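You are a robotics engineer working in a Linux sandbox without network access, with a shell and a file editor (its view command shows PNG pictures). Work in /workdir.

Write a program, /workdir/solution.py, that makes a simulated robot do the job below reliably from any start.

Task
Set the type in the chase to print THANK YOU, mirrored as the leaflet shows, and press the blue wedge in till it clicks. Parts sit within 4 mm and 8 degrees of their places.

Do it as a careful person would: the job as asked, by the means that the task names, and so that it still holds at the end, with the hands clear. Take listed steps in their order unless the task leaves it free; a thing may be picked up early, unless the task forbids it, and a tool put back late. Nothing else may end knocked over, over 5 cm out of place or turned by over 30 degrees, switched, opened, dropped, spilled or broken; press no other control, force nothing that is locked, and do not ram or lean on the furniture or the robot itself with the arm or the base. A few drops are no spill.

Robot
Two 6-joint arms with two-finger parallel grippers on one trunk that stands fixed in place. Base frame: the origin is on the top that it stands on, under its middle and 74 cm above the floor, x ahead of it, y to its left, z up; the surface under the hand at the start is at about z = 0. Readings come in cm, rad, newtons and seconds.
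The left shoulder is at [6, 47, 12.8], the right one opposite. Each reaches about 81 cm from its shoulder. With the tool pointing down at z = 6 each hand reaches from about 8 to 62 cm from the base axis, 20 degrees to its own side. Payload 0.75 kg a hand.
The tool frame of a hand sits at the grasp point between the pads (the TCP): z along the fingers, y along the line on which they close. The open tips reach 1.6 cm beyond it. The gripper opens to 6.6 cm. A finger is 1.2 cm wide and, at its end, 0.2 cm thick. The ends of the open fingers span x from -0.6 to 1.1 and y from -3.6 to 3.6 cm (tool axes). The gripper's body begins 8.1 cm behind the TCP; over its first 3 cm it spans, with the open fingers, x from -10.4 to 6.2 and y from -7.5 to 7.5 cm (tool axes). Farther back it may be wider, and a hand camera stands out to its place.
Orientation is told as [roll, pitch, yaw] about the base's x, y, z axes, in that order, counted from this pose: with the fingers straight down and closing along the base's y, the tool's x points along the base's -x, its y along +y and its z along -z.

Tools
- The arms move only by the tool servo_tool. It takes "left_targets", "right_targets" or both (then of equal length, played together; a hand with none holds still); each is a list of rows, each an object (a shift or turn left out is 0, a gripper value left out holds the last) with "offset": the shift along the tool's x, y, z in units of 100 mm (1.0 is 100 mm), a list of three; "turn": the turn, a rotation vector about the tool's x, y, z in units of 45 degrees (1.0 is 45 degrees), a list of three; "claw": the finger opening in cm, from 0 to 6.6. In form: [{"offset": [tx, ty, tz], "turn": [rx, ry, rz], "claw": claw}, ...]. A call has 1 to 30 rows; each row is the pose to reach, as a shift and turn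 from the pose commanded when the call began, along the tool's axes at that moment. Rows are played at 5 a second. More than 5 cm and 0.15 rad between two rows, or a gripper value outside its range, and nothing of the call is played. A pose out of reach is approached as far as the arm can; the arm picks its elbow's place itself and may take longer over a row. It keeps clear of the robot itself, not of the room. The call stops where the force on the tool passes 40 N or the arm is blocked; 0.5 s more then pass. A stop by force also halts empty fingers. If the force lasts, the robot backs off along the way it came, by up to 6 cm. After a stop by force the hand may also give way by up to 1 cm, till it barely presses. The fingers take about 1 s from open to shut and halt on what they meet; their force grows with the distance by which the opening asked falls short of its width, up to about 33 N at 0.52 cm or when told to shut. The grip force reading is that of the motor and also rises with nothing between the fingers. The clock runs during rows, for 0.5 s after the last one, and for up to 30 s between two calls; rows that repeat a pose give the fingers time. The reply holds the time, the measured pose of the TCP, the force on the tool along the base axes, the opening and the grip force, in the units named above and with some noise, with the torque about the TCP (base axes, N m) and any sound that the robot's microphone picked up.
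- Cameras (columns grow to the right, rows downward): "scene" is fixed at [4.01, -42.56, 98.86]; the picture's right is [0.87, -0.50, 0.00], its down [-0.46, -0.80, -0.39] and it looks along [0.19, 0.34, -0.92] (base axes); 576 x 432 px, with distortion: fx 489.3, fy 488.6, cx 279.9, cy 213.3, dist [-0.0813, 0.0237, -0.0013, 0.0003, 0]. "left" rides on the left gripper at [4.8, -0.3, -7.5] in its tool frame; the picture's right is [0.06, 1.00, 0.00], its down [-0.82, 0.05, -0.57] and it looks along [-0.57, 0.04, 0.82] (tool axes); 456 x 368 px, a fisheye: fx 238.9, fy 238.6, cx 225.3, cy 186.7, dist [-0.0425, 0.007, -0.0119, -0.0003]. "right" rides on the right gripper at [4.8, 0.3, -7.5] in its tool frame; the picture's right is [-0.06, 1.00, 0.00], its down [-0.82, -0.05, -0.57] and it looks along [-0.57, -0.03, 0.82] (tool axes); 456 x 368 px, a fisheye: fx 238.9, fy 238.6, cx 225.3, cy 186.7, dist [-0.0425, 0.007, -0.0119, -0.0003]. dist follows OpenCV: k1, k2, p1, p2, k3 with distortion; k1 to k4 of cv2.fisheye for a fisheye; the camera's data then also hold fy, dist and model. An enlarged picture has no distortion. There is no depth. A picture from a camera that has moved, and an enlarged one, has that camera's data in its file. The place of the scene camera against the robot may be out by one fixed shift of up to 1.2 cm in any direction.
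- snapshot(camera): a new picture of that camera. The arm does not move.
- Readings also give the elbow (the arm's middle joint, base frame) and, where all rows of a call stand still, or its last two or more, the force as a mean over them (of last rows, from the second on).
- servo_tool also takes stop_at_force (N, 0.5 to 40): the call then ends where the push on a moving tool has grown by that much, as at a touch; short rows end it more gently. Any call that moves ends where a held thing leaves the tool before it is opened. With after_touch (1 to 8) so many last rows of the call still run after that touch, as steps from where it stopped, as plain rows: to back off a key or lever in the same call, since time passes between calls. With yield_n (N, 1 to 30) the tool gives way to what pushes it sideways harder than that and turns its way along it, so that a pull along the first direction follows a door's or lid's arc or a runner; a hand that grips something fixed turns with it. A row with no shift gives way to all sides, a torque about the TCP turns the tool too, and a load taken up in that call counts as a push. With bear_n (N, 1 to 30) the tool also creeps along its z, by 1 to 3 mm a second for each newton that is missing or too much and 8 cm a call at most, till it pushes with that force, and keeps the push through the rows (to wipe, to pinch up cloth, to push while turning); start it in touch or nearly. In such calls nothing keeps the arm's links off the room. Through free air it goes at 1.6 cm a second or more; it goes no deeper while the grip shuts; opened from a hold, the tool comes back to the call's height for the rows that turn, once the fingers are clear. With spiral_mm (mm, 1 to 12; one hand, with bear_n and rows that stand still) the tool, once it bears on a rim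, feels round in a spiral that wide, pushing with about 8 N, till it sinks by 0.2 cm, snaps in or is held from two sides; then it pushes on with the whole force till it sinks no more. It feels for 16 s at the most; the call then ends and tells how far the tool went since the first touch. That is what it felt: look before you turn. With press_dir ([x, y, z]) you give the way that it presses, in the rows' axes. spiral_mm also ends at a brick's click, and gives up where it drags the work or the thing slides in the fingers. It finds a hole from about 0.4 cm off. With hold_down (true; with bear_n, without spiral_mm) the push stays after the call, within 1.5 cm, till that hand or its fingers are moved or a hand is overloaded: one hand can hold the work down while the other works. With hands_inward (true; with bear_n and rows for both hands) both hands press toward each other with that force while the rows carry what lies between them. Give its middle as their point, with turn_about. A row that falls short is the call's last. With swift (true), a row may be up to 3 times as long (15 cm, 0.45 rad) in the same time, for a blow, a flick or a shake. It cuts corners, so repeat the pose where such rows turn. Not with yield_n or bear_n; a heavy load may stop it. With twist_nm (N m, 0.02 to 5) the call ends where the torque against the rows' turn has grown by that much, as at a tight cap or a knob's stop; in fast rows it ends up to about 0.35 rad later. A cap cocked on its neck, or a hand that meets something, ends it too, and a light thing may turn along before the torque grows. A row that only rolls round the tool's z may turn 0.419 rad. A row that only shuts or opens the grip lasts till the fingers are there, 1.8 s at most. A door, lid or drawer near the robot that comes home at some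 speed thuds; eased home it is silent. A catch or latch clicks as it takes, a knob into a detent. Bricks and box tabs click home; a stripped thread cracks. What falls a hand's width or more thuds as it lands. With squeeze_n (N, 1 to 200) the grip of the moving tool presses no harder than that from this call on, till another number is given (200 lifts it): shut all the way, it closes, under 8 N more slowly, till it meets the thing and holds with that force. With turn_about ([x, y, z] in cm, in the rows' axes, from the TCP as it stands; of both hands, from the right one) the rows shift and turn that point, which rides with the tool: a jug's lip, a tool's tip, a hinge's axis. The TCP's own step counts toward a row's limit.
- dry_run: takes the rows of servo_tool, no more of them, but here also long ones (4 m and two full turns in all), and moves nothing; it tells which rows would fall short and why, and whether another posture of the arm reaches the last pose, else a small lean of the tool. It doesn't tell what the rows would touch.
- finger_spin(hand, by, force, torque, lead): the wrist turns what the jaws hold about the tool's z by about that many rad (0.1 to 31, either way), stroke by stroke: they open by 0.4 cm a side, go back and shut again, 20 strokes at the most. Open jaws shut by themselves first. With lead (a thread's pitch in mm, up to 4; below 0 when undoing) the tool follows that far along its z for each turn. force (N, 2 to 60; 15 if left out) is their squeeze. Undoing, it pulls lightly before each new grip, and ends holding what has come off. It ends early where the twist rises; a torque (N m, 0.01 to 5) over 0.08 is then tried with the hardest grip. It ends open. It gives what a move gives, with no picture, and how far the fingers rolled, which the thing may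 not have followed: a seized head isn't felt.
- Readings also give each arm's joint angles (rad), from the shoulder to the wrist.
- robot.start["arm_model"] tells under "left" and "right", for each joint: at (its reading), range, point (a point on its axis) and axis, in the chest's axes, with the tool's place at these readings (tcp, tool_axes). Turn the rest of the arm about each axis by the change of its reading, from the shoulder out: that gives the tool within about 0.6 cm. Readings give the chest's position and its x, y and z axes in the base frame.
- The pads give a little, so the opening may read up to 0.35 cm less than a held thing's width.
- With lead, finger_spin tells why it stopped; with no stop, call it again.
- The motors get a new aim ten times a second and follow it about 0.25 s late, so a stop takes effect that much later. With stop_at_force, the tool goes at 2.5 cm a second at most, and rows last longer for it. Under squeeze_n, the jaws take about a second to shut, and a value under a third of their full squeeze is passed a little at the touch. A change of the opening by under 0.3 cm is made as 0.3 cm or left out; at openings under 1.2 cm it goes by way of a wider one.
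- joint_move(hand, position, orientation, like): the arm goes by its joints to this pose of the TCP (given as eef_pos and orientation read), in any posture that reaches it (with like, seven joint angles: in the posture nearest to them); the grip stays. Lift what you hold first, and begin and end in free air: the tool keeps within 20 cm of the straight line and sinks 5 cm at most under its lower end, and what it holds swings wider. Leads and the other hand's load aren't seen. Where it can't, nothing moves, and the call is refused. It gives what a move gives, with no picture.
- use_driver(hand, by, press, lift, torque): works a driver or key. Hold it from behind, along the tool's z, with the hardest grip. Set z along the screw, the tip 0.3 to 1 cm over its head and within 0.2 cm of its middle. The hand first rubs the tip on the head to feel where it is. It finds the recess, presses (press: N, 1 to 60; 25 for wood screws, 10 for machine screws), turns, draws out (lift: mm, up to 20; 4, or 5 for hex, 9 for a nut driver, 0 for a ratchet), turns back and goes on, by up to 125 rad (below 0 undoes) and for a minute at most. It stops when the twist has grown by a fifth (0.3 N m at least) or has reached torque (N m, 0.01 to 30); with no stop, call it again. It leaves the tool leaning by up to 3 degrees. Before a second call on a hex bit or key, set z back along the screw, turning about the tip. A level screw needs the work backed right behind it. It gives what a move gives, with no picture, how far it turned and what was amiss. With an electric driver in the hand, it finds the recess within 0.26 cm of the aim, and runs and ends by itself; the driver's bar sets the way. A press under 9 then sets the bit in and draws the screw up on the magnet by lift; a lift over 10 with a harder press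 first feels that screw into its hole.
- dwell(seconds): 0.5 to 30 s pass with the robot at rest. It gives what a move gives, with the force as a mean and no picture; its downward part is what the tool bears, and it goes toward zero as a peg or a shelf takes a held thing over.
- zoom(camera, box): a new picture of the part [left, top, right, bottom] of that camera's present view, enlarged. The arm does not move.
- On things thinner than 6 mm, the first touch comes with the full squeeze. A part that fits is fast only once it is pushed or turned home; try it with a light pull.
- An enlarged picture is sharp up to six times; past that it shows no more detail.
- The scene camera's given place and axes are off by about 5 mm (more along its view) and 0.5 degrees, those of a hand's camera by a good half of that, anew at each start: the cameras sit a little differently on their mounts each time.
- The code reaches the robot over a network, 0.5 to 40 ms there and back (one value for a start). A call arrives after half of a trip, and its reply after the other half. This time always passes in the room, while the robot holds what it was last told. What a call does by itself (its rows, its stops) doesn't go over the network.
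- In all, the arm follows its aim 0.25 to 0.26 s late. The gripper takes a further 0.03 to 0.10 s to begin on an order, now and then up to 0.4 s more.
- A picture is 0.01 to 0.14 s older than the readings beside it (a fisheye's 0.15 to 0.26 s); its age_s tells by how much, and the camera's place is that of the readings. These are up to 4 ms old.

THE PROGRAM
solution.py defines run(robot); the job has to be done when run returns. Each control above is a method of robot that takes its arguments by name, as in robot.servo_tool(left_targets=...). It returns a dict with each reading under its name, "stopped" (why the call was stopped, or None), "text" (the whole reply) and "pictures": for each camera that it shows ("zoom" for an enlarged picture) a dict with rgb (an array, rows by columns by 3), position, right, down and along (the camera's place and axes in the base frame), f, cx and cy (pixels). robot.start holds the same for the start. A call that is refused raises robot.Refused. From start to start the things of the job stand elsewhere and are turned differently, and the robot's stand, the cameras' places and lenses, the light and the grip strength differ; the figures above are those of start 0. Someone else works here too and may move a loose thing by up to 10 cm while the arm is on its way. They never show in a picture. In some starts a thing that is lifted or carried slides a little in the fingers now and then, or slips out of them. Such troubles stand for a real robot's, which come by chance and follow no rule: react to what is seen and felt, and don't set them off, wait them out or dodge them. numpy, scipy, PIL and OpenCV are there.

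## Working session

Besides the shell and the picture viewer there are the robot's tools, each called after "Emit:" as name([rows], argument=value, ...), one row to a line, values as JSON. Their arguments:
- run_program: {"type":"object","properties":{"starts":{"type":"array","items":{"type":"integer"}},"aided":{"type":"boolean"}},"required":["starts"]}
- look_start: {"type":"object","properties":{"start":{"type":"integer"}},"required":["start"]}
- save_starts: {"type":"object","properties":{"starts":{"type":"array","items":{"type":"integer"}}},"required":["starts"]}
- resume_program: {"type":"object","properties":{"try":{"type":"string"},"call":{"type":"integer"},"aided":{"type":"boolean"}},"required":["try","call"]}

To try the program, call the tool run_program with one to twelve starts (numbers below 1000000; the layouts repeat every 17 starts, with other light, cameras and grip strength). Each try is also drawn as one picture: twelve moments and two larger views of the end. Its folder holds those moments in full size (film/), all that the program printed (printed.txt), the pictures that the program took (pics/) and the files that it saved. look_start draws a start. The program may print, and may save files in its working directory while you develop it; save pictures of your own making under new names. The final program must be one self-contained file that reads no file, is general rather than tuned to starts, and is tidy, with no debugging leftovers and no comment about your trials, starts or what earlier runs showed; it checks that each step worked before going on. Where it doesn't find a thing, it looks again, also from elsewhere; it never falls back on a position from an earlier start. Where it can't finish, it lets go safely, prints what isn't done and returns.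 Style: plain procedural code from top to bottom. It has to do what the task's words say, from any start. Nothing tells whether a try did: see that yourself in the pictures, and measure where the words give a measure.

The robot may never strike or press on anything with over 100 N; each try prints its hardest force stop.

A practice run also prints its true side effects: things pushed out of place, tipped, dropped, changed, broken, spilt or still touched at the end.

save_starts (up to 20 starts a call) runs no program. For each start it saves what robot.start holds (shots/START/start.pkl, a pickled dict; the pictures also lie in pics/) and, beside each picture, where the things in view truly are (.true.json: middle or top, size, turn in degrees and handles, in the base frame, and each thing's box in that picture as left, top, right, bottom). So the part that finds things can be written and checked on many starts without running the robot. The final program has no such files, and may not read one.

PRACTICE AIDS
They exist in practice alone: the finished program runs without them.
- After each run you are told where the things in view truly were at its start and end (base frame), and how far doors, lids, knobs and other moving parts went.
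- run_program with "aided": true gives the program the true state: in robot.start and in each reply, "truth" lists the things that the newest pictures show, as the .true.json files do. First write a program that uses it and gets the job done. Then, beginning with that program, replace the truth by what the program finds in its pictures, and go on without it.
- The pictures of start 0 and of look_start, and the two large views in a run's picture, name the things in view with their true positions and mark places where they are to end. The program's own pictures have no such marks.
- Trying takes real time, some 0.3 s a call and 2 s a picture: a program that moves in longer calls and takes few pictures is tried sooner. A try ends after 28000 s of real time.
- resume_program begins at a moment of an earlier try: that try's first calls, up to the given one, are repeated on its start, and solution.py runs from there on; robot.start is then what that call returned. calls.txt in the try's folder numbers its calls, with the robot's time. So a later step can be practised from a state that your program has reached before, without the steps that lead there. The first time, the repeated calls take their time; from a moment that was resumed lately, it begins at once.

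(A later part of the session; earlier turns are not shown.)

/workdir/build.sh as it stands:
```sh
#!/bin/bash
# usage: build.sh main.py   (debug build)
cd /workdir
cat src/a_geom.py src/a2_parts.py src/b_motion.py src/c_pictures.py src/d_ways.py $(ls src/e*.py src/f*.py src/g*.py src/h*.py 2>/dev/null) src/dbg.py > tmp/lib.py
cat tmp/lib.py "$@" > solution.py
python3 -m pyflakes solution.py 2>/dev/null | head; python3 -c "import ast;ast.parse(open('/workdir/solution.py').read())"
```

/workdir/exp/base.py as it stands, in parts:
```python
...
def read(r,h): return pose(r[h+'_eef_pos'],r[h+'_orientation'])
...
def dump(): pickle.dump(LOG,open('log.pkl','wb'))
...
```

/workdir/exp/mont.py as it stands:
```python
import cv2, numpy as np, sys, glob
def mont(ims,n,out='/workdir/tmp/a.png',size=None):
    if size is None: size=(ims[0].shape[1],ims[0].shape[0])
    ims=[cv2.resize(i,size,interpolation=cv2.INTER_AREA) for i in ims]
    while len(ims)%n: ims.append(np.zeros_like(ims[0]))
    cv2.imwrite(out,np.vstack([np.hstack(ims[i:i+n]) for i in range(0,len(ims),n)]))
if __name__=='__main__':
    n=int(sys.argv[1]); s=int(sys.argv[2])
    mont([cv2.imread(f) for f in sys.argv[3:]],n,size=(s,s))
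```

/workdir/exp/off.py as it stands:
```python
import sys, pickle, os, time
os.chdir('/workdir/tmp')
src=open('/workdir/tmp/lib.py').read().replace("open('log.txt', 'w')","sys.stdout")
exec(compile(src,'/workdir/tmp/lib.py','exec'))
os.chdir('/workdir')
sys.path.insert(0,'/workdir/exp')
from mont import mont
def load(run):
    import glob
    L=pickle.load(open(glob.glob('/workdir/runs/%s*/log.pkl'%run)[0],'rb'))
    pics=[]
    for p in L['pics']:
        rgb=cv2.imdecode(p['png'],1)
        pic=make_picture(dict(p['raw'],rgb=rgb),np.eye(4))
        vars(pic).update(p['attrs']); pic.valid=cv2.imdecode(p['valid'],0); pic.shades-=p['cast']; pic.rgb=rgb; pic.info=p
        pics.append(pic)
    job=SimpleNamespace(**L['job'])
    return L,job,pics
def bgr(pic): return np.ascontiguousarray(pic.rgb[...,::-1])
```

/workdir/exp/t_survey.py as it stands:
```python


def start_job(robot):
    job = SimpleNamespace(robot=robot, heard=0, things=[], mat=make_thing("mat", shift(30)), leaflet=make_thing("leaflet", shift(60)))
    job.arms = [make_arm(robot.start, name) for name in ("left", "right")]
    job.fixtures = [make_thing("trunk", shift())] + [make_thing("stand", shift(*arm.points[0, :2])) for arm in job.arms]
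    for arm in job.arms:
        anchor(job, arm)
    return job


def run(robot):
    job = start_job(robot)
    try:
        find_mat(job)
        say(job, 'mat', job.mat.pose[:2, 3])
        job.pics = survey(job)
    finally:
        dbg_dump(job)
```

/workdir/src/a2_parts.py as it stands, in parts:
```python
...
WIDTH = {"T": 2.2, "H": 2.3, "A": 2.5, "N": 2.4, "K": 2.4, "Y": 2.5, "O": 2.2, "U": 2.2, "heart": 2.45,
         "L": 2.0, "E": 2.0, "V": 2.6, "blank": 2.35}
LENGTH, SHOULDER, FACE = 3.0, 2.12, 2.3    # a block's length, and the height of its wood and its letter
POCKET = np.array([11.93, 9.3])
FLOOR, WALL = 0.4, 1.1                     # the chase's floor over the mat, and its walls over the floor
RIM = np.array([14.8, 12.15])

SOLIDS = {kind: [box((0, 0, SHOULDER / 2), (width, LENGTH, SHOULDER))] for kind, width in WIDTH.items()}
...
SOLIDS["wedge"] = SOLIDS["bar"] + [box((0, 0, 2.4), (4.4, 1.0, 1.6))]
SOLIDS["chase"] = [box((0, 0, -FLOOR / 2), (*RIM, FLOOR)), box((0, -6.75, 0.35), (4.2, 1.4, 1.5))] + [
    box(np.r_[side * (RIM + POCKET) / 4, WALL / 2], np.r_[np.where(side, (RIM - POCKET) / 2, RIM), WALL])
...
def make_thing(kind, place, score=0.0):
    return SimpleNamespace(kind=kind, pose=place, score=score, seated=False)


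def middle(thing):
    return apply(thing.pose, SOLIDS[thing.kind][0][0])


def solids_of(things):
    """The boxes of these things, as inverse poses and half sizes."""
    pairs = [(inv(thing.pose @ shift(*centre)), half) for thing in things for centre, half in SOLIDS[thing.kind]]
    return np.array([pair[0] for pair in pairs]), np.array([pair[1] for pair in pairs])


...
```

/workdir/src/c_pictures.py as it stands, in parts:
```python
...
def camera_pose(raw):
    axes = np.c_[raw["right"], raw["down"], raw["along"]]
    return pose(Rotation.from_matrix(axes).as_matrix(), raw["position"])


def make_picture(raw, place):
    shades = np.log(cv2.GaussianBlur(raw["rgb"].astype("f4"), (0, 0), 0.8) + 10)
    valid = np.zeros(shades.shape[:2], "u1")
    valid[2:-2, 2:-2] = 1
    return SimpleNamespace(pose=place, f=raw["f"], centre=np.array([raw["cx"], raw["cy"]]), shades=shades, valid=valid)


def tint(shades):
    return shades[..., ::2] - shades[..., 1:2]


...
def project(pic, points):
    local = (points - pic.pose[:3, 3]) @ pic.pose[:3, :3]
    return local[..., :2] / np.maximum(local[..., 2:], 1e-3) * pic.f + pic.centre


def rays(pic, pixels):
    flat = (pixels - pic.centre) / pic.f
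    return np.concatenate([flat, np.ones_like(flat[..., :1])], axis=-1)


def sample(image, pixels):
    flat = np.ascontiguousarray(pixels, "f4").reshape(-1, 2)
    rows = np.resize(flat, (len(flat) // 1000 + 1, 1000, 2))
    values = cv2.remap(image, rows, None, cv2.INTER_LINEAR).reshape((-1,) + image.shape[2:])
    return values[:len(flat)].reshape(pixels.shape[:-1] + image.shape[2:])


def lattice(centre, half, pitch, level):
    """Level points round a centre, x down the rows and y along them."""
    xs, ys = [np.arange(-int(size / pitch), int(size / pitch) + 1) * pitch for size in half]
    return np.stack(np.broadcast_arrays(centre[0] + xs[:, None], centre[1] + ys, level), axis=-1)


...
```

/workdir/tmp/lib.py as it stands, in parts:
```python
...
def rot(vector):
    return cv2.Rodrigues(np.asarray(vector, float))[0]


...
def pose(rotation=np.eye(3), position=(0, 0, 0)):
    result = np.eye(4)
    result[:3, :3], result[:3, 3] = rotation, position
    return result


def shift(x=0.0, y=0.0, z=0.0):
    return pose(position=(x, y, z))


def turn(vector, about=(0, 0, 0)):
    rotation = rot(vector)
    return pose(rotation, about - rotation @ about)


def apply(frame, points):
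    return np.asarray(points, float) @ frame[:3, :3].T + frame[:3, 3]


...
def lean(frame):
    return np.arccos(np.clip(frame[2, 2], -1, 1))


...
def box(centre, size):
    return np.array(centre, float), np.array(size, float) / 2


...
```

```bash
cd /workdir; export OMP_NUM_THREADS=1 OPENBLAS_NUM_THREADS=1; python3 - <<'EOF'
def sub(f,a,b):
    s=open(f).read(); assert a in s,(f,a); open(f,'w').write(s.replace(a,b))
f='/workdir/src/a2_parts.py'
sub(f,"POCKET = np.array([11.93, 9.3])","POCKET = np.array([12.0, 9.4])")
sub(f,"FLOOR, WALL = 0.4, 1.1 ","FLOOR, WALL = 0.3, 1.2 ")
sub(f,"RIM = np.array([14.8, 12.15])","RIM = np.array([14.8, 12.2])")
sub(f,"box((0, -6.75, 0.35), (4.2, 1.4, 1.5))","box((0, -6.8, 0.45), (4.2, 1.4, 1.5))")
EOF
cat > src/e1_match.py <<'EOF'


# ---------------------------------------------------------------- matching things to pictures

def arc(x, y, radius, first, last):
    return [(x + radius * np.cos(a), y + radius * np.sin(a)) for a in np.radians(np.linspace(first, last, 12))]


def glyph(kind):
    """The ink on a block, mirrored as type is, at 50 pixels to the cm."""
    a = WIDTH[kind] / 2 - 0.25
    b = a - 0.21
    strokes = {
        "T": [[(-2, 1.04), (2, 1.04)], [(0, 1), (0, -2)]],
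        "H": [[(-b, 2), (-b, -2)], [(b, 2), (b, -2)], [(-b, 0), (b, 0)]],
        "A": [[(-b - 0.1, -1.6), (0, 1.45), (b + 0.1, -1.6)], [(-0.5, -0.45), (0.5, -0.45)]],
        "N": [[(-b, 2), (-b, -1.3), (b, 1.3), (b, -2)]],
        "K": [[(b, 2), (b, -2)], [(-b - 0.2, 1.5), (b, -0.3)], [(0.25, 0.2), (-b - 0.2, -1.5)]],
        "Y": [[(-b - 0.15, 1.5), (0, -0.1), (b + 0.15, 1.5)], [(0, -0.1), (0, -2)]],
        "O": [arc(0, 1.04 - b, b, 0, 180) + arc(0, b - 1.04, b, 180, 360) + [(b, 1.04 - b)]],
        "U": [[(-b, 2)] + arc(0, b - 1.04, b, 180, 360) + [(b, 2)]],
        "L": [[(b, 2), (b, -2)], [(-2, -1.04), (2, -1.04)]],
        "E": [[(b, 2), (b, -2)], [(-2, -1.04), (2, -1.04)], [(-2, 1.04), (2, 1.04)], [(-0.4, 0), (b, 0)]],
        "V": [[(-b - 0.1, 1.6), (0, -1.45), (b + 0.1, 1.6)]],
        "heart": [arc(0.5, 0.4, 0.52, -40, 170) + arc(-0.5, 0.4, 0.52, 10, 220) + [(0, -1.0)]],
        "blank": [[(-b, -1), (b, -1), (b, 1), (-b, 1)]]}[kind]
    ink = np.zeros((201, 201), "u1")
    strokes = [np.round(np.array(stroke) * 50 + 100).astype("i4") for stroke in strokes]
    if kind in ("heart", "blank"):
        cv2.fillPoly(ink, strokes, 1)
    else:
        cv2.polylines(ink, strokes, False, 1, 20)
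        reach = np.abs(np.arange(-100, 101) / 50)
        ink *= (reach <= a) & (reach[:, None] <= 1.25)
    return ink.astype("f4")


def ink_at(kind, points, blur):
    return sample(cv2.GaussianBlur(glyph(kind), (0, 0), 50 * blur), points[:, :2] * 50 + 100)


def edges(solid, pitch):
    """Points along a box's edges, each followed by the edge's direction."""
    centre, half = solid
    counts = np.ceil(2 * half / pitch).astype(int)
    return np.array([np.r_[centre + half * np.roll(((2 * i + 1) / count - 1, a, b), axis), np.eye(3)[axis]]
                     for axis, count in enumerate(counts) for i, a, b in product(range(count), (-1, 1), (-1, 1))])


def looks_of(kind):
    """What a thing shows: edges, faces of a tint and, on type, the ink."""
    solids = SOLIDS[kind]
    looks = SimpleNamespace(face=np.zeros((0, 3)), ink=np.zeros(0), tint=TINTS.get(kind, TINTS["wood"]))
    if kind == "chase":
        looks.edges = np.vstack([edges(box((0, 0, (WALL - FLOOR) / 2), (*RIM, WALL + FLOOR)), 0.6),
                                 edges(box((0, 0, WALL / 2 - 0.06), (*POCKET, WALL - 0.12)), 0.6), edges(solids[1], 0.6)])
        solids = solids[1:2]
    else:
        looks.edges = np.vstack([edges((centre, half - 0.025), min(0.5, half[0] / 4)) for centre, half in solids])
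    looks.paint = np.vstack([
        centre + half * np.roll((side, a, b), axis) for centre, half in solids for axis in range(3) for side in (-1, 1)
        for a, b in product(*[np.linspace(-0.7, 0.7, 3 + int(size)) for size in np.roll(half, -axis)[1:]])])
    if kind in WIDTH:
        looks.paint = looks.paint[looks.paint[:, 2] < SHOULDER - 0.01]
        looks.face = lattice((0, 0), (WIDTH[kind] / 2 - 0.06, LENGTH / 2 - 0.06), 0.13, (SHOULDER + FACE) / 2).reshape(-1, 3)
        looks.ink = ink_at(kind, looks.face, 0.06)
        corner = (WIDTH[kind] / 2 - 0.13, LENGTH / 2 - 0.13)
        looks.paint = np.vstack([looks.paint] + [(x * corner[0], y * corner[1], SHOULDER) for x in (-1, 0, 1) for y in (-1, 1)])
    return looks


TINTS = {"wood": (0.2, -0.36), "bar": (0.42, -0.26), "wedge": (-0.45, 0.48), "chase": (1.0, -0.02)}
LOOKS = {kind: looks_of(kind) for kind in list(WIDTH) + ["bar", "wedge", "chase"]}


def hidden(points, eye, solids):
    """Which points lie behind one of the boxes."""
    frames, halves = solids
    start = (frames[:, :3, :3] @ eye + frames[:, :3, 3])[:, None]
    along = (points - eye) @ frames[:, :3, :3].transpose(0, 2, 1) + 1e-9
    one, two = [(side * (halves[:, None] - 0.05) - start) / along for side in (-1, 1)]
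    entry, leaving = np.minimum(one, two).max(axis=2), np.maximum(one, two).min(axis=2)
    return ((entry < leaving) & (entry < 1) & (leaving > 0)).any(axis=0)


def shades_at(pic, places, points):
    """The picture's shades at these points of a thing, for each of its poses."""
    views = (inv(pic.pose) @ places).astype("f4")
    local = points.astype("f4") @ views[:, :3, :3].transpose(0, 2, 1) + views[:, None, :3, 3]
    return sample(pic.shades, local[..., :2] / local[..., 2:] * pic.f + pic.centre.astype("f4"))


def correlation(values, patterns):
    values, patterns = values - values.mean(axis=-1, keepdims=True), patterns - patterns.mean(axis=0)
    spread = np.sqrt((values ** 2).sum(axis=-1, keepdims=True) + 0.05 ** 2 * len(patterns))
    return values / spread @ (patterns / (norm(patterns, axis=0) + 1e-6))


def contrast(first, second):
    step = np.abs(first - second).max(axis=-1)
    return step / (step + 0.2)


def sightings(kind, place, pics, others):
    """For each picture, the points of a thing at this pose that it shows."""
    looks, solids = LOOKS[kind], solids_of([make_thing(kind, place)] + list(others))
    result = []
    for pic in pics:
        def shown(points):
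            points = apply(place, points)
            return (sample(pic.valid, project(pic, points)) > 0) & ~hidden(points, pic.pose[:3, 3], solids)

        eye = apply(inv(place), pic.pose[:3, 3])
        lines = looks.edges[shown(looks.edges[:, :3])]
        across = np.cross(lines[:, 3:], eye - lines[:, :3])
        facing = np.clip(2.5 * (eye[2] - FACE) / norm(eye - FACE * Z) - 0.4, 0, 1)
        face = shown(looks.face) if kind in WIDTH else np.zeros(0, bool)
        if len(lines) > 8:
            result.append(SimpleNamespace(
                pic=pic, edges=lines[:, :3], across=across / norm(across, axis=1)[:, None],
                paint=looks.paint[shown(looks.paint)], face=looks.face[face], ink=looks.ink[face],
                facing=facing * face.mean() if face.sum() > 0.4 * len(face) else 0, pixel=norm(eye) / pic.f))
    return result


def rate(kind, places, seen, reach):
    """For each pose, how well the edges, the tint and the ink are borne out."""
    edge, paint, ink = np.zeros((3, len(places)))
    for view in seen:
        step = max(reach, view.pixel) * view.across
        edge += contrast(*[shades_at(view.pic, places, view.edges + side * step) for side in (-1, 1)]).sum(axis=1)
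        if len(view.paint):
            off = (tint(shades_at(view.pic, places, view.paint)) - LOOKS[kind].tint) / (0.15 + 0.25 * norm(LOOKS[kind].tint))
            paint += (1 / (1 + (off ** 2).sum(axis=-1) ** 2)).sum(axis=1)
        if view.facing:
            ink -= view.facing * correlation(shades_at(view.pic, places, view.face)[..., 1], view.ink)
    return (edge / max(1, sum(len(view.edges) for view in seen)), paint / max(1, sum(len(view.paint) for view in seen)),
            ink / max(1e-6, sum(view.facing for view in seen)))


def match(kind, place, pics, spread, others=()):
    """The thing at the pose near place that explains the pictures best. spread: its doubt in turn and shift."""
    random = np.random.default_rng(0)
    hub = shift(*SOLIDS[kind][0][0])
    size = norm(SOLIDS[kind][0][1])
    spread = np.array(spread, float)
    mean, scatter = np.zeros(6), np.eye(6)

    def poses(samples):
        places = np.tile(place @ hub, (len(samples), 1, 1))
        places[:, :3, :3] = Rotation.from_rotvec(samples[:, :3] * spread[:3]).as_matrix() @ places[:, :3, :3]
        places[:, :3, 3] += samples[:, 3:] * spread[3:]
        return places @ inv(hub)

    coarse = max(0.06, 0.6 * spread[3:].max(), 0.4 * size * spread[:3].max())
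    for i, reach in enumerate(np.geomspace(coarse, 0.03, 16)):
        if i % 5 == 0:
            seen = sightings(kind, poses(mean[None])[0], pics, others)
        samples = mean + random.normal(size=(100, 6)) @ np.linalg.cholesky(scatter).T
        edge, paint, ink = rate(kind, poses(samples), seen, reach)
        facing = min(1, sum(view.facing for view in seen))
        best = samples[np.argsort(0.003 * (samples ** 2).sum(axis=1) - edge - 0.3 * paint - facing * ink)[:14]]
        scatter = 0.35 * scatter + 0.65 * (best - mean).T @ (best - mean) / len(best) + 1e-5 * np.eye(6)
        mean = best.mean(axis=0)
    thing = make_thing(kind, poses(mean[None])[0])
    thing.edge, thing.paint, thing.ink = [value[0] for value in rate(kind, thing.pose[None], seen, 0.07)]
    thing.facing, thing.views = facing, len(seen)
    thing.score = thing.edge + 0.3 * thing.paint + facing * (thing.ink - 0.4)
    return thing
EOF
./build.sh exp/t_survey.py
cat >> exp/off.py <<'EOF'
def draw(pic,things,im=None,scale=1):
    im=bgr(pic).copy() if im is None else im
    if scale!=1: im=cv2.resize(im,None,fx=scale,fy=scale,interpolation=cv2.INTER_CUBIC)
    P=lambda t,x:(project(pic,apply(t.pose,x))+.5)*scale-.5
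    for t in things:
        if t.kind not in LOOKS: continue
        for v in sightings(t.kind,t.pose,[pic],[]):
            for p in P(t,v.edges): cv2.circle(im,tuple((p*16).astype(int)),12,(0,255,255),-1,cv2.LINE_AA,4)
            if t.kind in WIDTH and v.facing:
                for c in cv2.findContours(glyph(t.kind).astype('u1'),cv2.RETR_LIST,cv2.CHAIN_APPROX_SIMPLE)[0]:
                    x=np.c_[(c[:,0]-100)/50,np.full(len(c),FACE)]
                    cv2.polylines(im,[(P(t,x)*16).astype('i4')],True,(255,255,0),1,cv2.LINE_AA,4)
    return im
def crop(pic,things,centre,r=2.8,size=240):
    c=project(pic,centre); h=max(np.abs(project(pic,centre+r*d)-c).max() for d in pic.pose[:3,:2].T); s=size/2/h
    M=np.array([[s,0,size/2-s*c[0]],[0,s,size/2-s*c[1]]])
    q=SimpleNamespace(**vars(pic)); q.f=pic.f*s; q.centre=s*pic.centre+M[:,2]; q.valid=cv2.warpAffine(pic.valid,M,(size,size))
    return draw(q,things,cv2.warpAffine(bgr(pic),M,(size,size),flags=cv2.INTER_CUBIC))
def label(im,s): cv2.putText(im,s,(2,12),0,0.42,(255,255,255),1,cv2.LINE_AA); return im
def kind_of(name):
    n=name.split()
    return n[1].upper() if n[0]=='letter' else {'heart':'heart','walnut':'bar','blue':'wedge','steel':'chase'}.get(n[0])
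EOF
cat > tmp/t.py <<'EOF'
exec(open('/workdir/exp/off.py').read())
L=pickle.load(open('runs/006_start0/log.pkl','rb'))
ims=[];out=[]
for e in L:
    if 'thing' not in e: continue
    t=e['thing']; k=t['name'].upper() if len(t['name'])==1 else kind_of(t['name'])
    if k not in WIDTH or k=='E': continue
    raw=e['pictures']['zoom']; pic=make_picture(raw,camera_pose(raw)); pic.rgb=raw['rgb']; pic.shades[...,::2]-=np.float32([.1,.02])
    # coarse
    sh=cv2.GaussianBlur(pic.shades,(0,0),1); W=np.exp(sh); W=np.minimum(W[...,0],W[...,1])-.7*W[...,2]
    D=cv2.GaussianBlur(cv2.morphologyEx(W,cv2.MORPH_CLOSE,np.ones((71,71)))-W,(0,0),35)
    v,u=np.unravel_index(D.argmax(),D.shape)
    if k=='U': u,v=(280,300) if not any(o[0]=='U' for o in out) else (350,330)
    d=rays(pic,np.array([u,v]))@pic.pose[:3,:3].T; c=pic.pose[:3,3]+d*(3.0-pic.pose[2,3])/d[2]
    G=[pose(rot(tl)@rot(Z*y),c+(dx,dy,0))@shift(z=-2.2) for y in np.arange(24)*np.pi/12 for dx in np.arange(-.75,.8,.25) for dy in np.arange(-.75,.8,.25) for tl in [(0,0,0),(0,.4,0),(0,-.4,0)]]
    G=np.array(G); lk=LOOKS[k]; sc=-correlation(shades_at(pic,G,lk.face)[...,1],ink_at(k,lk.face,.12))
    t0=time.time(); th=match(k,G[sc.argmax()],[pic],[.15,.15,.1,.25,.25,.6]); th=match(k,th.pose,[pic],[.08,.08,.04,.1,.1,.3])
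    print(k,'coarse %.2f edge %.2f paint %.2f ink %.2f'%(sc.max(),th.edge,th.paint,th.ink),'tilt %.0f'%(lean(th.pose)*57.3),th.pose[:3,3],'%.2fs'%(time.time()-t0))
    if th.ink>.6:
        out.append((k,pic,th)); ims.append(crop(pic,[th],middle(th)+Z,2.3,270))
pickle.dump(out,open('tmp/g6.pkl','wb'))
mont(ims,7)
EOF
python3 tmp/t.py
```

```text
T coarse 0.83 edge 0.78 paint 0.68 ink 0.92 tilt 1 [29.52 12.7   0.94] 0.10s
T coarse 0.79 edge 0.77 paint 0.70 ink 0.93 tilt 2 [29.49 12.99  0.67] 0.12s
H coarse 0.72 edge 0.77 paint 0.72 ink 0.86 tilt 3 [ 30.93 -47.92   0.37] 0.11s
H coarse 0.68 edge 0.71 paint 0.81 ink 0.78 tilt 3 [ 30.99 -48.03   0.7 ] 0.10s
A coarse 0.79 edge 0.79 paint 0.72 ink 0.91 tilt 2 [ 42.11 -48.88   0.49] 0.10s
A coarse 0.72 edge 0.73 paint 0.87 ink 0.80 tilt 3 [ 42.16 -49.04   0.77] 0.12s
N coarse 0.68 edge 0.82 paint 0.53 ink 0.80 tilt 4 [34.16  6.75  0.99] 0.10s
N coarse 0.40 edge 0.71 paint 0.18 ink 0.00 tilt 49 [37.75  6.33  1.72] 0.03s
K coarse 0.79 edge 0.46 paint 0.80 ink 0.88 tilt 4 [16.61 -9.75  0.73] 0.10s
K coarse 0.87 edge 0.68 paint 0.55 ink 0.90 tilt 20 [17.18 -9.88  0.9 ] 0.10s
Y coarse 0.93 edge 0.73 paint 0.83 ink 0.91 tilt 28 [18.46 10.54  0.74] 0.09s
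Y coarse 0.84 edge 0.63 paint 0.84 ink 0.90 tilt 28 [18.58 10.77  0.55] 0.11s
O coarse 0.26 edge 0.87 paint 0.16 ink 0.00 tilt 21 [28.58  1.13  1.42] 0.02s
O coarse 0.81 edge 0.79 paint 0.47 ink 0.90 tilt 2 [27.95  6.84  0.79] 0.09s
U coarse 0.73 edge 0.57 paint 0.63 ink 0.88 tilt 5 [40.87  7.35 -0.49] 0.09s
U coarse 0.81 edge 0.59 paint 0.74 ink 0.88 tilt 2 [41.74  6.49  0.39] 0.09s
heart coarse 0.90 edge 0.73 paint 0.76 ink 0.94 tilt 7 [ 18.56 -20.58   0.86] 0.10s
heart coarse 0.89 edge 0.70 paint 0.78 ink 0.90 tilt 4 [ 18.54 -20.58   0.87] 0.09s
L coarse 0.70 edge 0.84 paint 0.60 ink 0.93 tilt 5 [ 29.1  -30.73   0.43] 0.08s
L coarse 0.66 edge 0.76 paint 0.56 ink 0.86 tilt 3 [ 28.99 -30.57   0.67] 0.08s
V coarse 0.84 edge 0.84 paint 0.67 ink 0.92 tilt 6 [22.64 -3.19  1.06] 0.09s
V coarse 0.37 edge 0.65 paint 0.82 ink 0.00 tilt 19 [22.37 -2.8   2.25] 0.02s
```

View /workdir/tmp/a.png

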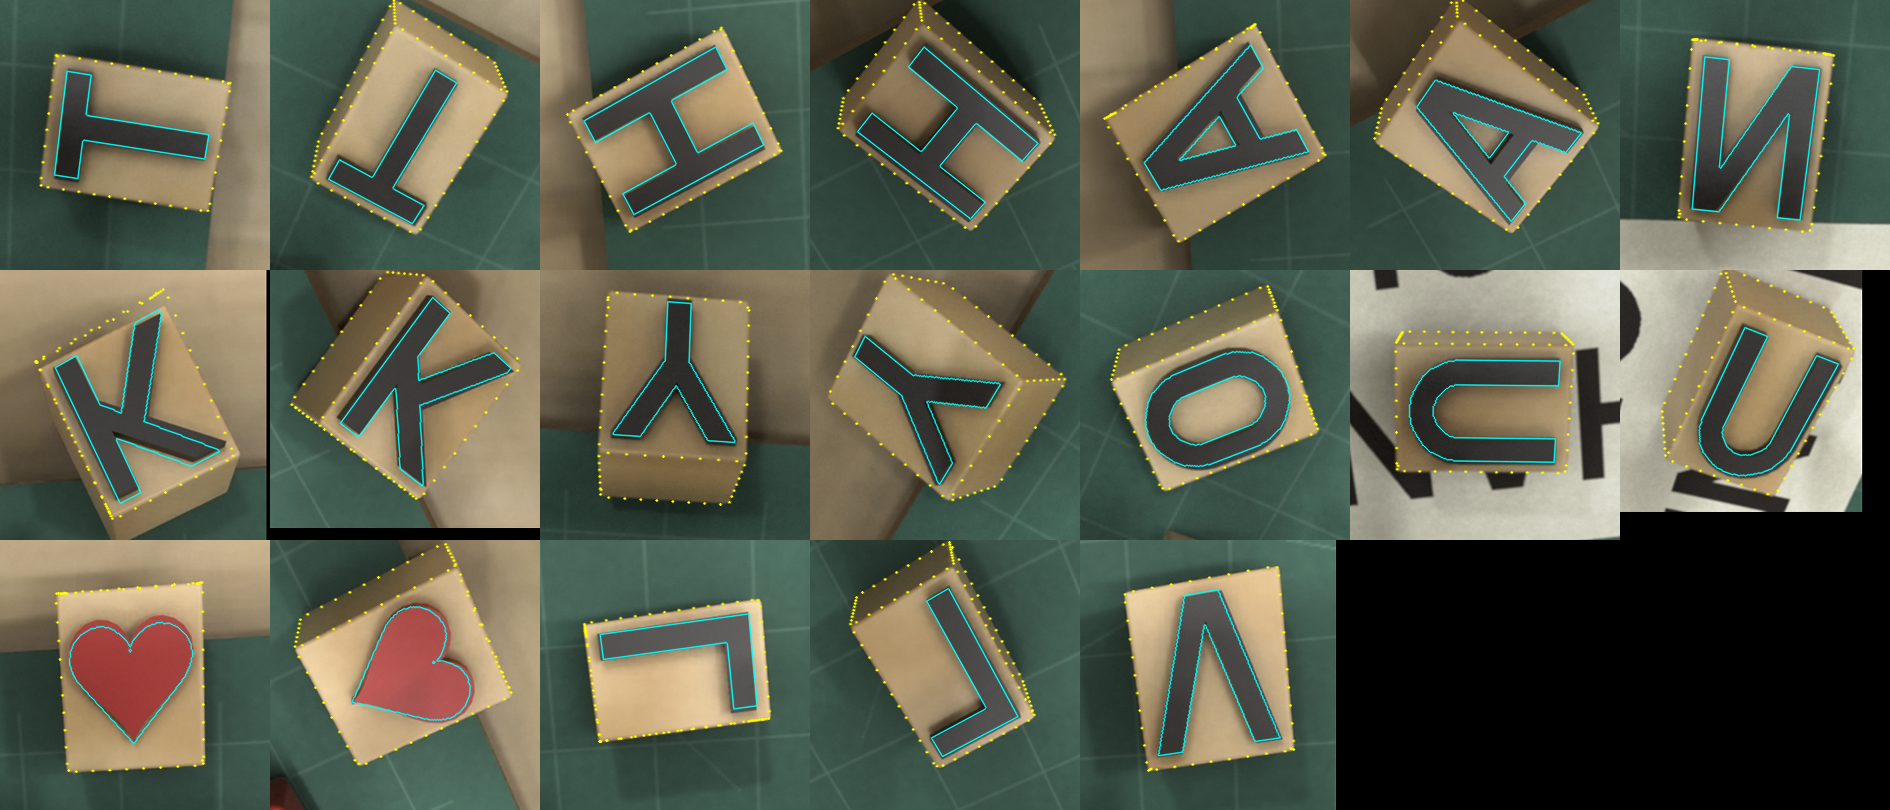

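```bash
cd /workdir; export OMP_NUM_THREADS=1 OPENBLAS_NUM_THREADS=1; python3 - <<'EOF'
def sub(f,a,b):
    s=open(f).read(); assert a in s,(f,a); open(f,'w').write(s.replace(a,b))
sub('/workdir/src/e1_match.py',"arc(0.5, 0.4, 0.52, -40, 170) + arc(-0.5, 0.4, 0.52, 10, 220) + [(0, -1.0)]","arc(0.49, 0.5, 0.53, -40, 155) + arc(-0.49, 0.5, 0.53, 25, 220) + [(0, -1.02)]")
EOF
./build.sh exp/t_survey.py; cat > tmp/t.py <<'EOF'
exec(open('/workdir/exp/off.py').read())
out=pickle.load(open('tmp/g6.pkl','rb'))
ims=[]
for n,(k,pic,th) in enumerate(out):
    if n in(1,3,5,11+0*0-0,) and k!='O': continue
    best=th
    for tl in [(0,0,0),(0,.3,0),(0,-.3,0),(.3,0,0),(-.3,0,0)]:
        t=match(k,turn(tl,apply(th.pose,2.2*Z))@th.pose,[pic],[.1,.1,.05,.15,.15,.3]); t=match(k,t.pose,[pic],[.04,.04,.02,.05,.05,.2])
        if t.score>best.score: best=t
    th=best
    s=80; xs=(np.arange(240)-119.5)/s; ys=-(np.arange(270)-134.5)/s
    pts=np.stack(np.broadcast_arrays(xs[None],ys[:,None],FACE),-1)
    im=sample(bgr(pic),project(pic,apply(th.pose,pts))).copy()
    for c in cv2.findContours(glyph(k).astype('u1'),cv2.RETR_LIST,cv2.CHAIN_APPROX_SIMPLE)[0]:
        x=(c[:,0]-100)/50*[s,-s]+[119.5,134.5]
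        cv2.polylines(im,[(x*16).astype('i4')],True,(255,255,0),1,cv2.LINE_AA,4)
    ims.append(label(im,'%s %.2f %.2f %.0f'%(k,th.ink,th.edge,lean(th.pose)*57)))
mont(ims,8)
EOF
python3 tmp/t.py
```

```text
(no output)
```

View /workdir/tmp/a.png

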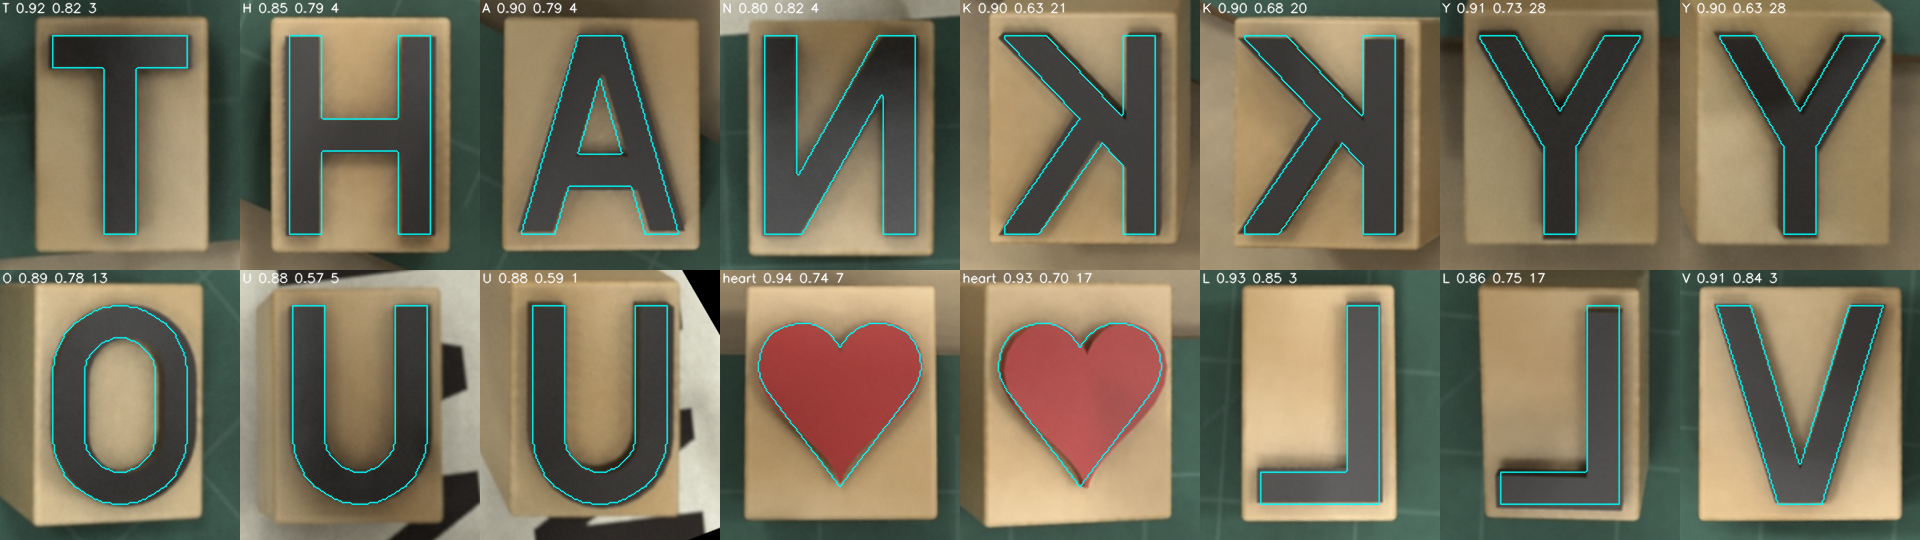

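```bash
cd /workdir; export OMP_NUM_THREADS=1 OPENBLAS_NUM_THREADS=1; python3 - <<'EOF'
s=open('/workdir/src/e1_match.py').read()
head=s[:s.index('def edges(solid')]
body='''def edges(solid, pitch):
    """Points along a box's edges, each with the edge's direction and the normals of its two faces."""
    centre, half = solid
    counts = np.ceil(2 * half / pitch).astype(int)
    rows = np.array([np.roll([((2 * i + 1) / count - 1, a, b), X, a * Y, b * Z], axis, axis=1)
                     for axis, count in enumerate(counts) for i, a, b in product(range(count), (-1, 1), (-1, 1))])
    rows[:, 0] = centre + half * rows[:, 0]
    return rows


def faces(solid):
    """Points on a box's faces, each with the face's normal."""
    centre, half = solid
    rows = np.array([np.roll([(side, a, b), side * X], axis, axis=1) for axis, side in product(range(3), (-1, 1))
                     for a, b in product(*[np.linspace(-0.7, 0.7, 3 + int(size)) for size in np.roll(half, -axis)[1:]])])
    rows[:, 0] = centre + half * rows[:, 0]
    return rows


def looks_of(kind):
    """What a thing shows: edges, faces of a tint and, on type, the ink."""
    solids = SOLIDS[kind][1:2] if kind == "chase" else SOLIDS[kind]
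    looks = SimpleNamespace(
        edges=np.vstack([edges((centre, half - 0.025), min(0.6, half[0] / 3.5)) for centre, half in solids]),
        paint=np.vstack([faces(solid) for solid in solids]), tint=TINTS.get(kind, TINTS["wood"]),
        face=np.zeros((0, 3)), ink=np.zeros(0))
    if kind == "chase":
        pocket = edges(box((0, 0, WALL / 2 - 0.06), (*POCKET, WALL - 0.12)), 0.6)
        pocket[:, 2:] = Z
        looks.edges = np.vstack([looks.edges, pocket, edges(box((0, 0, (WALL - FLOOR) / 2), (*RIM, WALL + FLOOR)), 0.6)])
    if kind in WIDTH:
        half = np.array([WIDTH[kind], LENGTH]) / 2
        margin = [((*(half - 0.13) * side, SHOULDER), Z) for side in product((-1, 0, 1), (-1, 1))]
        looks.paint = np.vstack([looks.paint[looks.paint[:, 1, 2] < 1], margin])
        looks.face = lattice((0, 0), half - 0.06, 0.13, (SHOULDER + FACE) / 2).reshape(-1, 3)
        looks.ink = ink_at(kind, looks.face, 0.06)
    return looks


TINTS = {"wood": (0.2, -0.36), "bar": (0.42, -0.26), "wedge": (-0.45, 0.48), "chase": (1.0, -0.02)}
LOOKS = {kind: looks_of(kind) for kind in list(WIDTH) + ["bar", "wedge", "chase"]}


def hidden(points, eye, solids):
    """Which points lie behind one of the boxes."""
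    frames, halves = solids
    start = (frames[:, :3, :3] @ eye + frames[:, :3, 3])[:, None]
    along = (points - eye) @ frames[:, :3, :3].transpose(0, 2, 1) + 1e-9
    one, two = [(side * (halves[:, None] - 0.06) - start) / along for side in (-1, 1)]
    entry, leaving = np.minimum(one, two).max(axis=2), np.maximum(one, two).min(axis=2)
    return ((entry < leaving) & (entry < 1 - 0.25 / norm(along, axis=2)) & (leaving > 0)).any(axis=0)


def shades_at(pic, places, points):
    """The picture's shades at these points of a thing, for each of its poses."""
    views = (inv(pic.pose) @ places).astype("f4")
    local = points.astype("f4") @ views[:, :3, :3].transpose(0, 2, 1) + views[:, None, :3, 3]
    return sample(pic.shades, local[..., :2] / local[..., 2:] * pic.f + pic.centre.astype("f4"))


def correlation(values, patterns):
    values, patterns = values - values.mean(axis=-1, keepdims=True), patterns - patterns.mean(axis=0)
    spread = np.sqrt((values ** 2).sum(axis=-1, keepdims=True) + 0.05 ** 2 * len(patterns))
    return values / spread @ (patterns / (norm(patterns, axis=0) + 1e-6))


def likeness(shades, colour):
    off = (tint(shades) - np.float32(colour)) / (0.12 + 0.25 * norm(colour))
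    return 1 / (1 + (off ** 2).sum(axis=-1) ** 2)


def sightings(kind, place, pics, others):
    """For each picture, the points of a thing at this pose that are not covered in it."""
    looks, others = LOOKS[kind], list(others) + [make_thing(kind, place)] * (kind == "chase")
    solids = solids_of(others)
    result = []
    for pic in pics:
        def shown(points):
            points = apply(place, points)
            inside = sample(pic.valid, project(pic, points)) > 0
            return inside & ~hidden(points, pic.pose[:3, 3], solids) if others and inside.any() else inside

        eye = apply(inv(place), pic.pose[:3, 3])
        lines, paint = [rows[shown(rows[:, 0])] for rows in (looks.edges, looks.paint)]
        across = np.cross(lines[:, 1], eye - lines[:, 0])
        facing = np.clip(2.5 * (eye[2] - FACE) / norm(eye - FACE * Z) - 0.4, 0, 1)
        face = shown(looks.face)
        if len(lines) > 0.15 * len(looks.edges):
            result.append(SimpleNamespace(
                pic=pic, edges=lines, across=across / norm(across, axis=1)[:, None], paint=paint,
                face=looks.face[face], ink=looks.ink[face], pixel=norm(eye) / pic.f,
                facing=facing * face.mean() if face.sum() > 0.4 * len(face) else 0))
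    return result


def rate(kind, places, seen, reach):
    """For each pose a score, and how well the edges, the tint and the ink are borne out."""
    edge, length, paint, area, ink = np.full((5, len(places)), 1e-6)
    for view in seen:
        eyes = (inv(places) @ view.pic.pose)[:, :3, 3]

        def cosines(rows):
            return (np.einsum("nk,pjk->jnp", eyes, rows[:, 1:]) - np.einsum("pk,pjk->jp", rows[:, 0], rows[:, 1:])[:, None]) / (
                norm(eyes[0] - rows[:, 0], axis=1))

        along, first, second = cosines(view.edges)
        weight = np.clip(np.maximum(first, second) / 0.15, 0, 1) * np.sqrt(np.clip(1 - along ** 2, 0, 1))
        one, two = [shades_at(view.pic, places, view.edges[:, 0] + side * max(reach, view.pixel) * view.across) for side in (-1, 1)]
        step = np.abs(one - two).max(axis=-1)
        edge += (weight * step / (step + 0.15)).sum(axis=1)
        length += weight.sum(axis=1)
        weight = np.clip(cosines(view.paint)[0] - 0.1, 0, 0.5)
        paint += (weight * likeness(shades_at(view.pic, places, view.paint[:, 0]), LOOKS[kind].tint)).sum(axis=1)
        area += weight.sum(axis=1)
        if view.facing:
            ink -= view.facing * correlation(shades_at(view.pic, places, view.face)[..., 1], view.ink)
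    facing = sum(view.facing for view in seen)
    ink /= max(facing, 1e-3)
    gain = (edge - 0.3 * length) / (0.4 * max(1, sum(len(view.edges) for view in seen)))
    return gain + 0.3 * paint / area + min(1, facing) * (ink - 0.4), edge / length, paint / area, ink


def match(kind, place, pics, spread, others=()):
    """The thing at the pose near place that explains the pictures best. spread: its doubt in turn and shift."""
    random = np.random.default_rng(0)
    hub = shift(*SOLIDS[kind][0][0])
    spread = np.array(spread, float)
    mean, scatter = np.zeros(6), np.eye(6)

    def poses(samples):
        places = np.tile(place @ hub, (len(samples), 1, 1))
        places[:, :3, :3] = Rotation.from_rotvec(samples[:, :3] * spread[:3]).as_matrix() @ places[:, :3, :3]
        places[:, :3, 3] += samples[:, 3:] * spread[3:]
        return places @ inv(hub)

    coarse = max(0.06, 0.6 * spread[3:].max(), 0.4 * norm(SOLIDS[kind][0][1]) * spread[:3].max())
    for i, reach in enumerate(np.geomspace(coarse, 0.035, 16)):
        if i % 5 == 0:
            seen = sightings(kind, poses(mean[None])[0], pics, others)
        samples = mean + random.normal(size=(100, 6)) @ np.linalg.cholesky(scatter).T
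        best = samples[np.argsort(0.003 * (samples ** 2).sum(axis=1) - rate(kind, poses(samples), seen, reach)[0])[:14]]
        scatter = 0.35 * scatter + 0.65 * (best - mean).T @ (best - mean) / len(best) + 1e-5 * np.eye(6)
        mean = best.mean(axis=0)
    return judge(kind, poses(mean[None])[0], pics, others)


def judge(kind, place, pics, others=()):
    thing, seen = make_thing(kind, place), sightings(kind, place, pics, others)
    thing.score, thing.edge, thing.paint, thing.ink = [value[0] for value in rate(kind, place[None], seen, 0.07)]
    thing.facing, thing.views = sum(view.facing for view in seen), len(seen)
    return thing
'''
open('/workdir/src/e1_match.py','w').write(head+body)
s=open('/workdir/exp/off.py').read()
s=s.replace("for p in P(t,v.edges): cv2","for p in P(t,v.edges[(np.einsum('pjk,pk->pj',v.edges[:,2:],apply(inv(t.pose),pic.pose[:3,3])-v.edges[:,0]).max(1)>0),0]): cv2")
open('/workdir/exp/off.py','w').write(s)
s=open('/workdir/src/a2_parts.py').read()
s=s.replace("""    return np.array([pair[0] for pair in pairs]), np.array([pair[1] for pair in pairs])""","""    return np.reshape([pair[0] for pair in pairs], (-1, 4, 4)), np.reshape([pair[1] for pair in pairs], (-1, 3))""")
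open('/workdir/src/a2_parts.py','w').write(s)
s=open('/workdir/src/c_pictures.py').read()
s=s.replace("""    rows = np.resize(flat, (len(flat) // 1000 + 1, 1000, 2))
""","""    rows = np.zeros((len(flat) // 500 + 1, 500, 2), "f4")
    rows.reshape(-1, 2)[:len(flat)] = flat
""")
open('/workdir/src/c_pictures.py','w').write(s)
EOF
./build.sh exp/t_survey.py; cat > tmp/t.py <<'EOF'
exec(open('/workdir/exp/off.py').read())
out=pickle.load(open('tmp/g6.pkl','rb'))
for n,(k,pic,th) in enumerate(out):
    R=[]
    t0=time.time()
    for tl in [(0,0,0),(0,.3,0),(0,-.3,0),(.3,0,0),(-.3,0,0)]:
        t=match(k,turn(tl,apply(th.pose,2.2*Z))@th.pose,[pic],[.15,.15,.05,.2,.2,.3]); R.append(t)
    print(k,' '.join('%2.0f:%.2f'%(lean(t.pose)*57,t.score) for t in sorted(R,key=lambda t:-t.score)),'%.2f'%((time.time()-t0)/5))
EOF
python3 tmp/t.py
```

```text
T 10:1.26  7:1.25  7:1.24 10:1.24  9:1.22 0.06
T  3:1.43  3:1.43  3:1.43  3:1.43  3:1.43 0.06
H 10:1.22  6:1.21  6:1.21 10:1.21 11:1.21 0.06
H  2:1.26  2:1.26  2:1.26  2:1.26  2:1.26 0.06
A 10:1.29 10:1.28  7:1.28  7:1.28  8:1.25 0.06
A  2:1.30  2:1.30  2:1.30  2:1.30  2:1.30 0.06
N  8:1.12  7:1.12  7:1.12 11:1.11  3:1.09 0.06
K 21:1.22 20:1.22 21:1.21 10:0.92 10:0.91 0.06
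K 21:1.26 21:1.25 21:1.25 21:1.25 21:1.25 0.06
Y 27:1.29 28:1.29 28:1.29 28:1.29 28:1.29 0.06
Y 28:1.32 28:1.32 28:1.32 28:1.32 28:1.32 0.06
O  2:1.32  2:1.32  2:1.32  2:1.31  3:1.28 0.06
U 14:1.04  4:1.04  4:1.04  4:1.04 20:0.99 0.06
U  2:1.22  2:1.22  2:1.22  2:1.21  2:1.21 0.06
heart 15:1.26 14:1.26 15:1.26 13:1.25 10:1.25 0.06
heart  4:1.32  4:1.32  4:1.32  4:1.32  3:1.32 0.06
L 11:1.29  9:1.27  7:1.26  7:1.26  7:1.26 0.05
L  4:1.29  3:1.29  3:1.28  3:1.28  3:1.28 0.06
V 13:1.29 12:1.28 12:1.28  7:1.28 14:1.27 0.05
```

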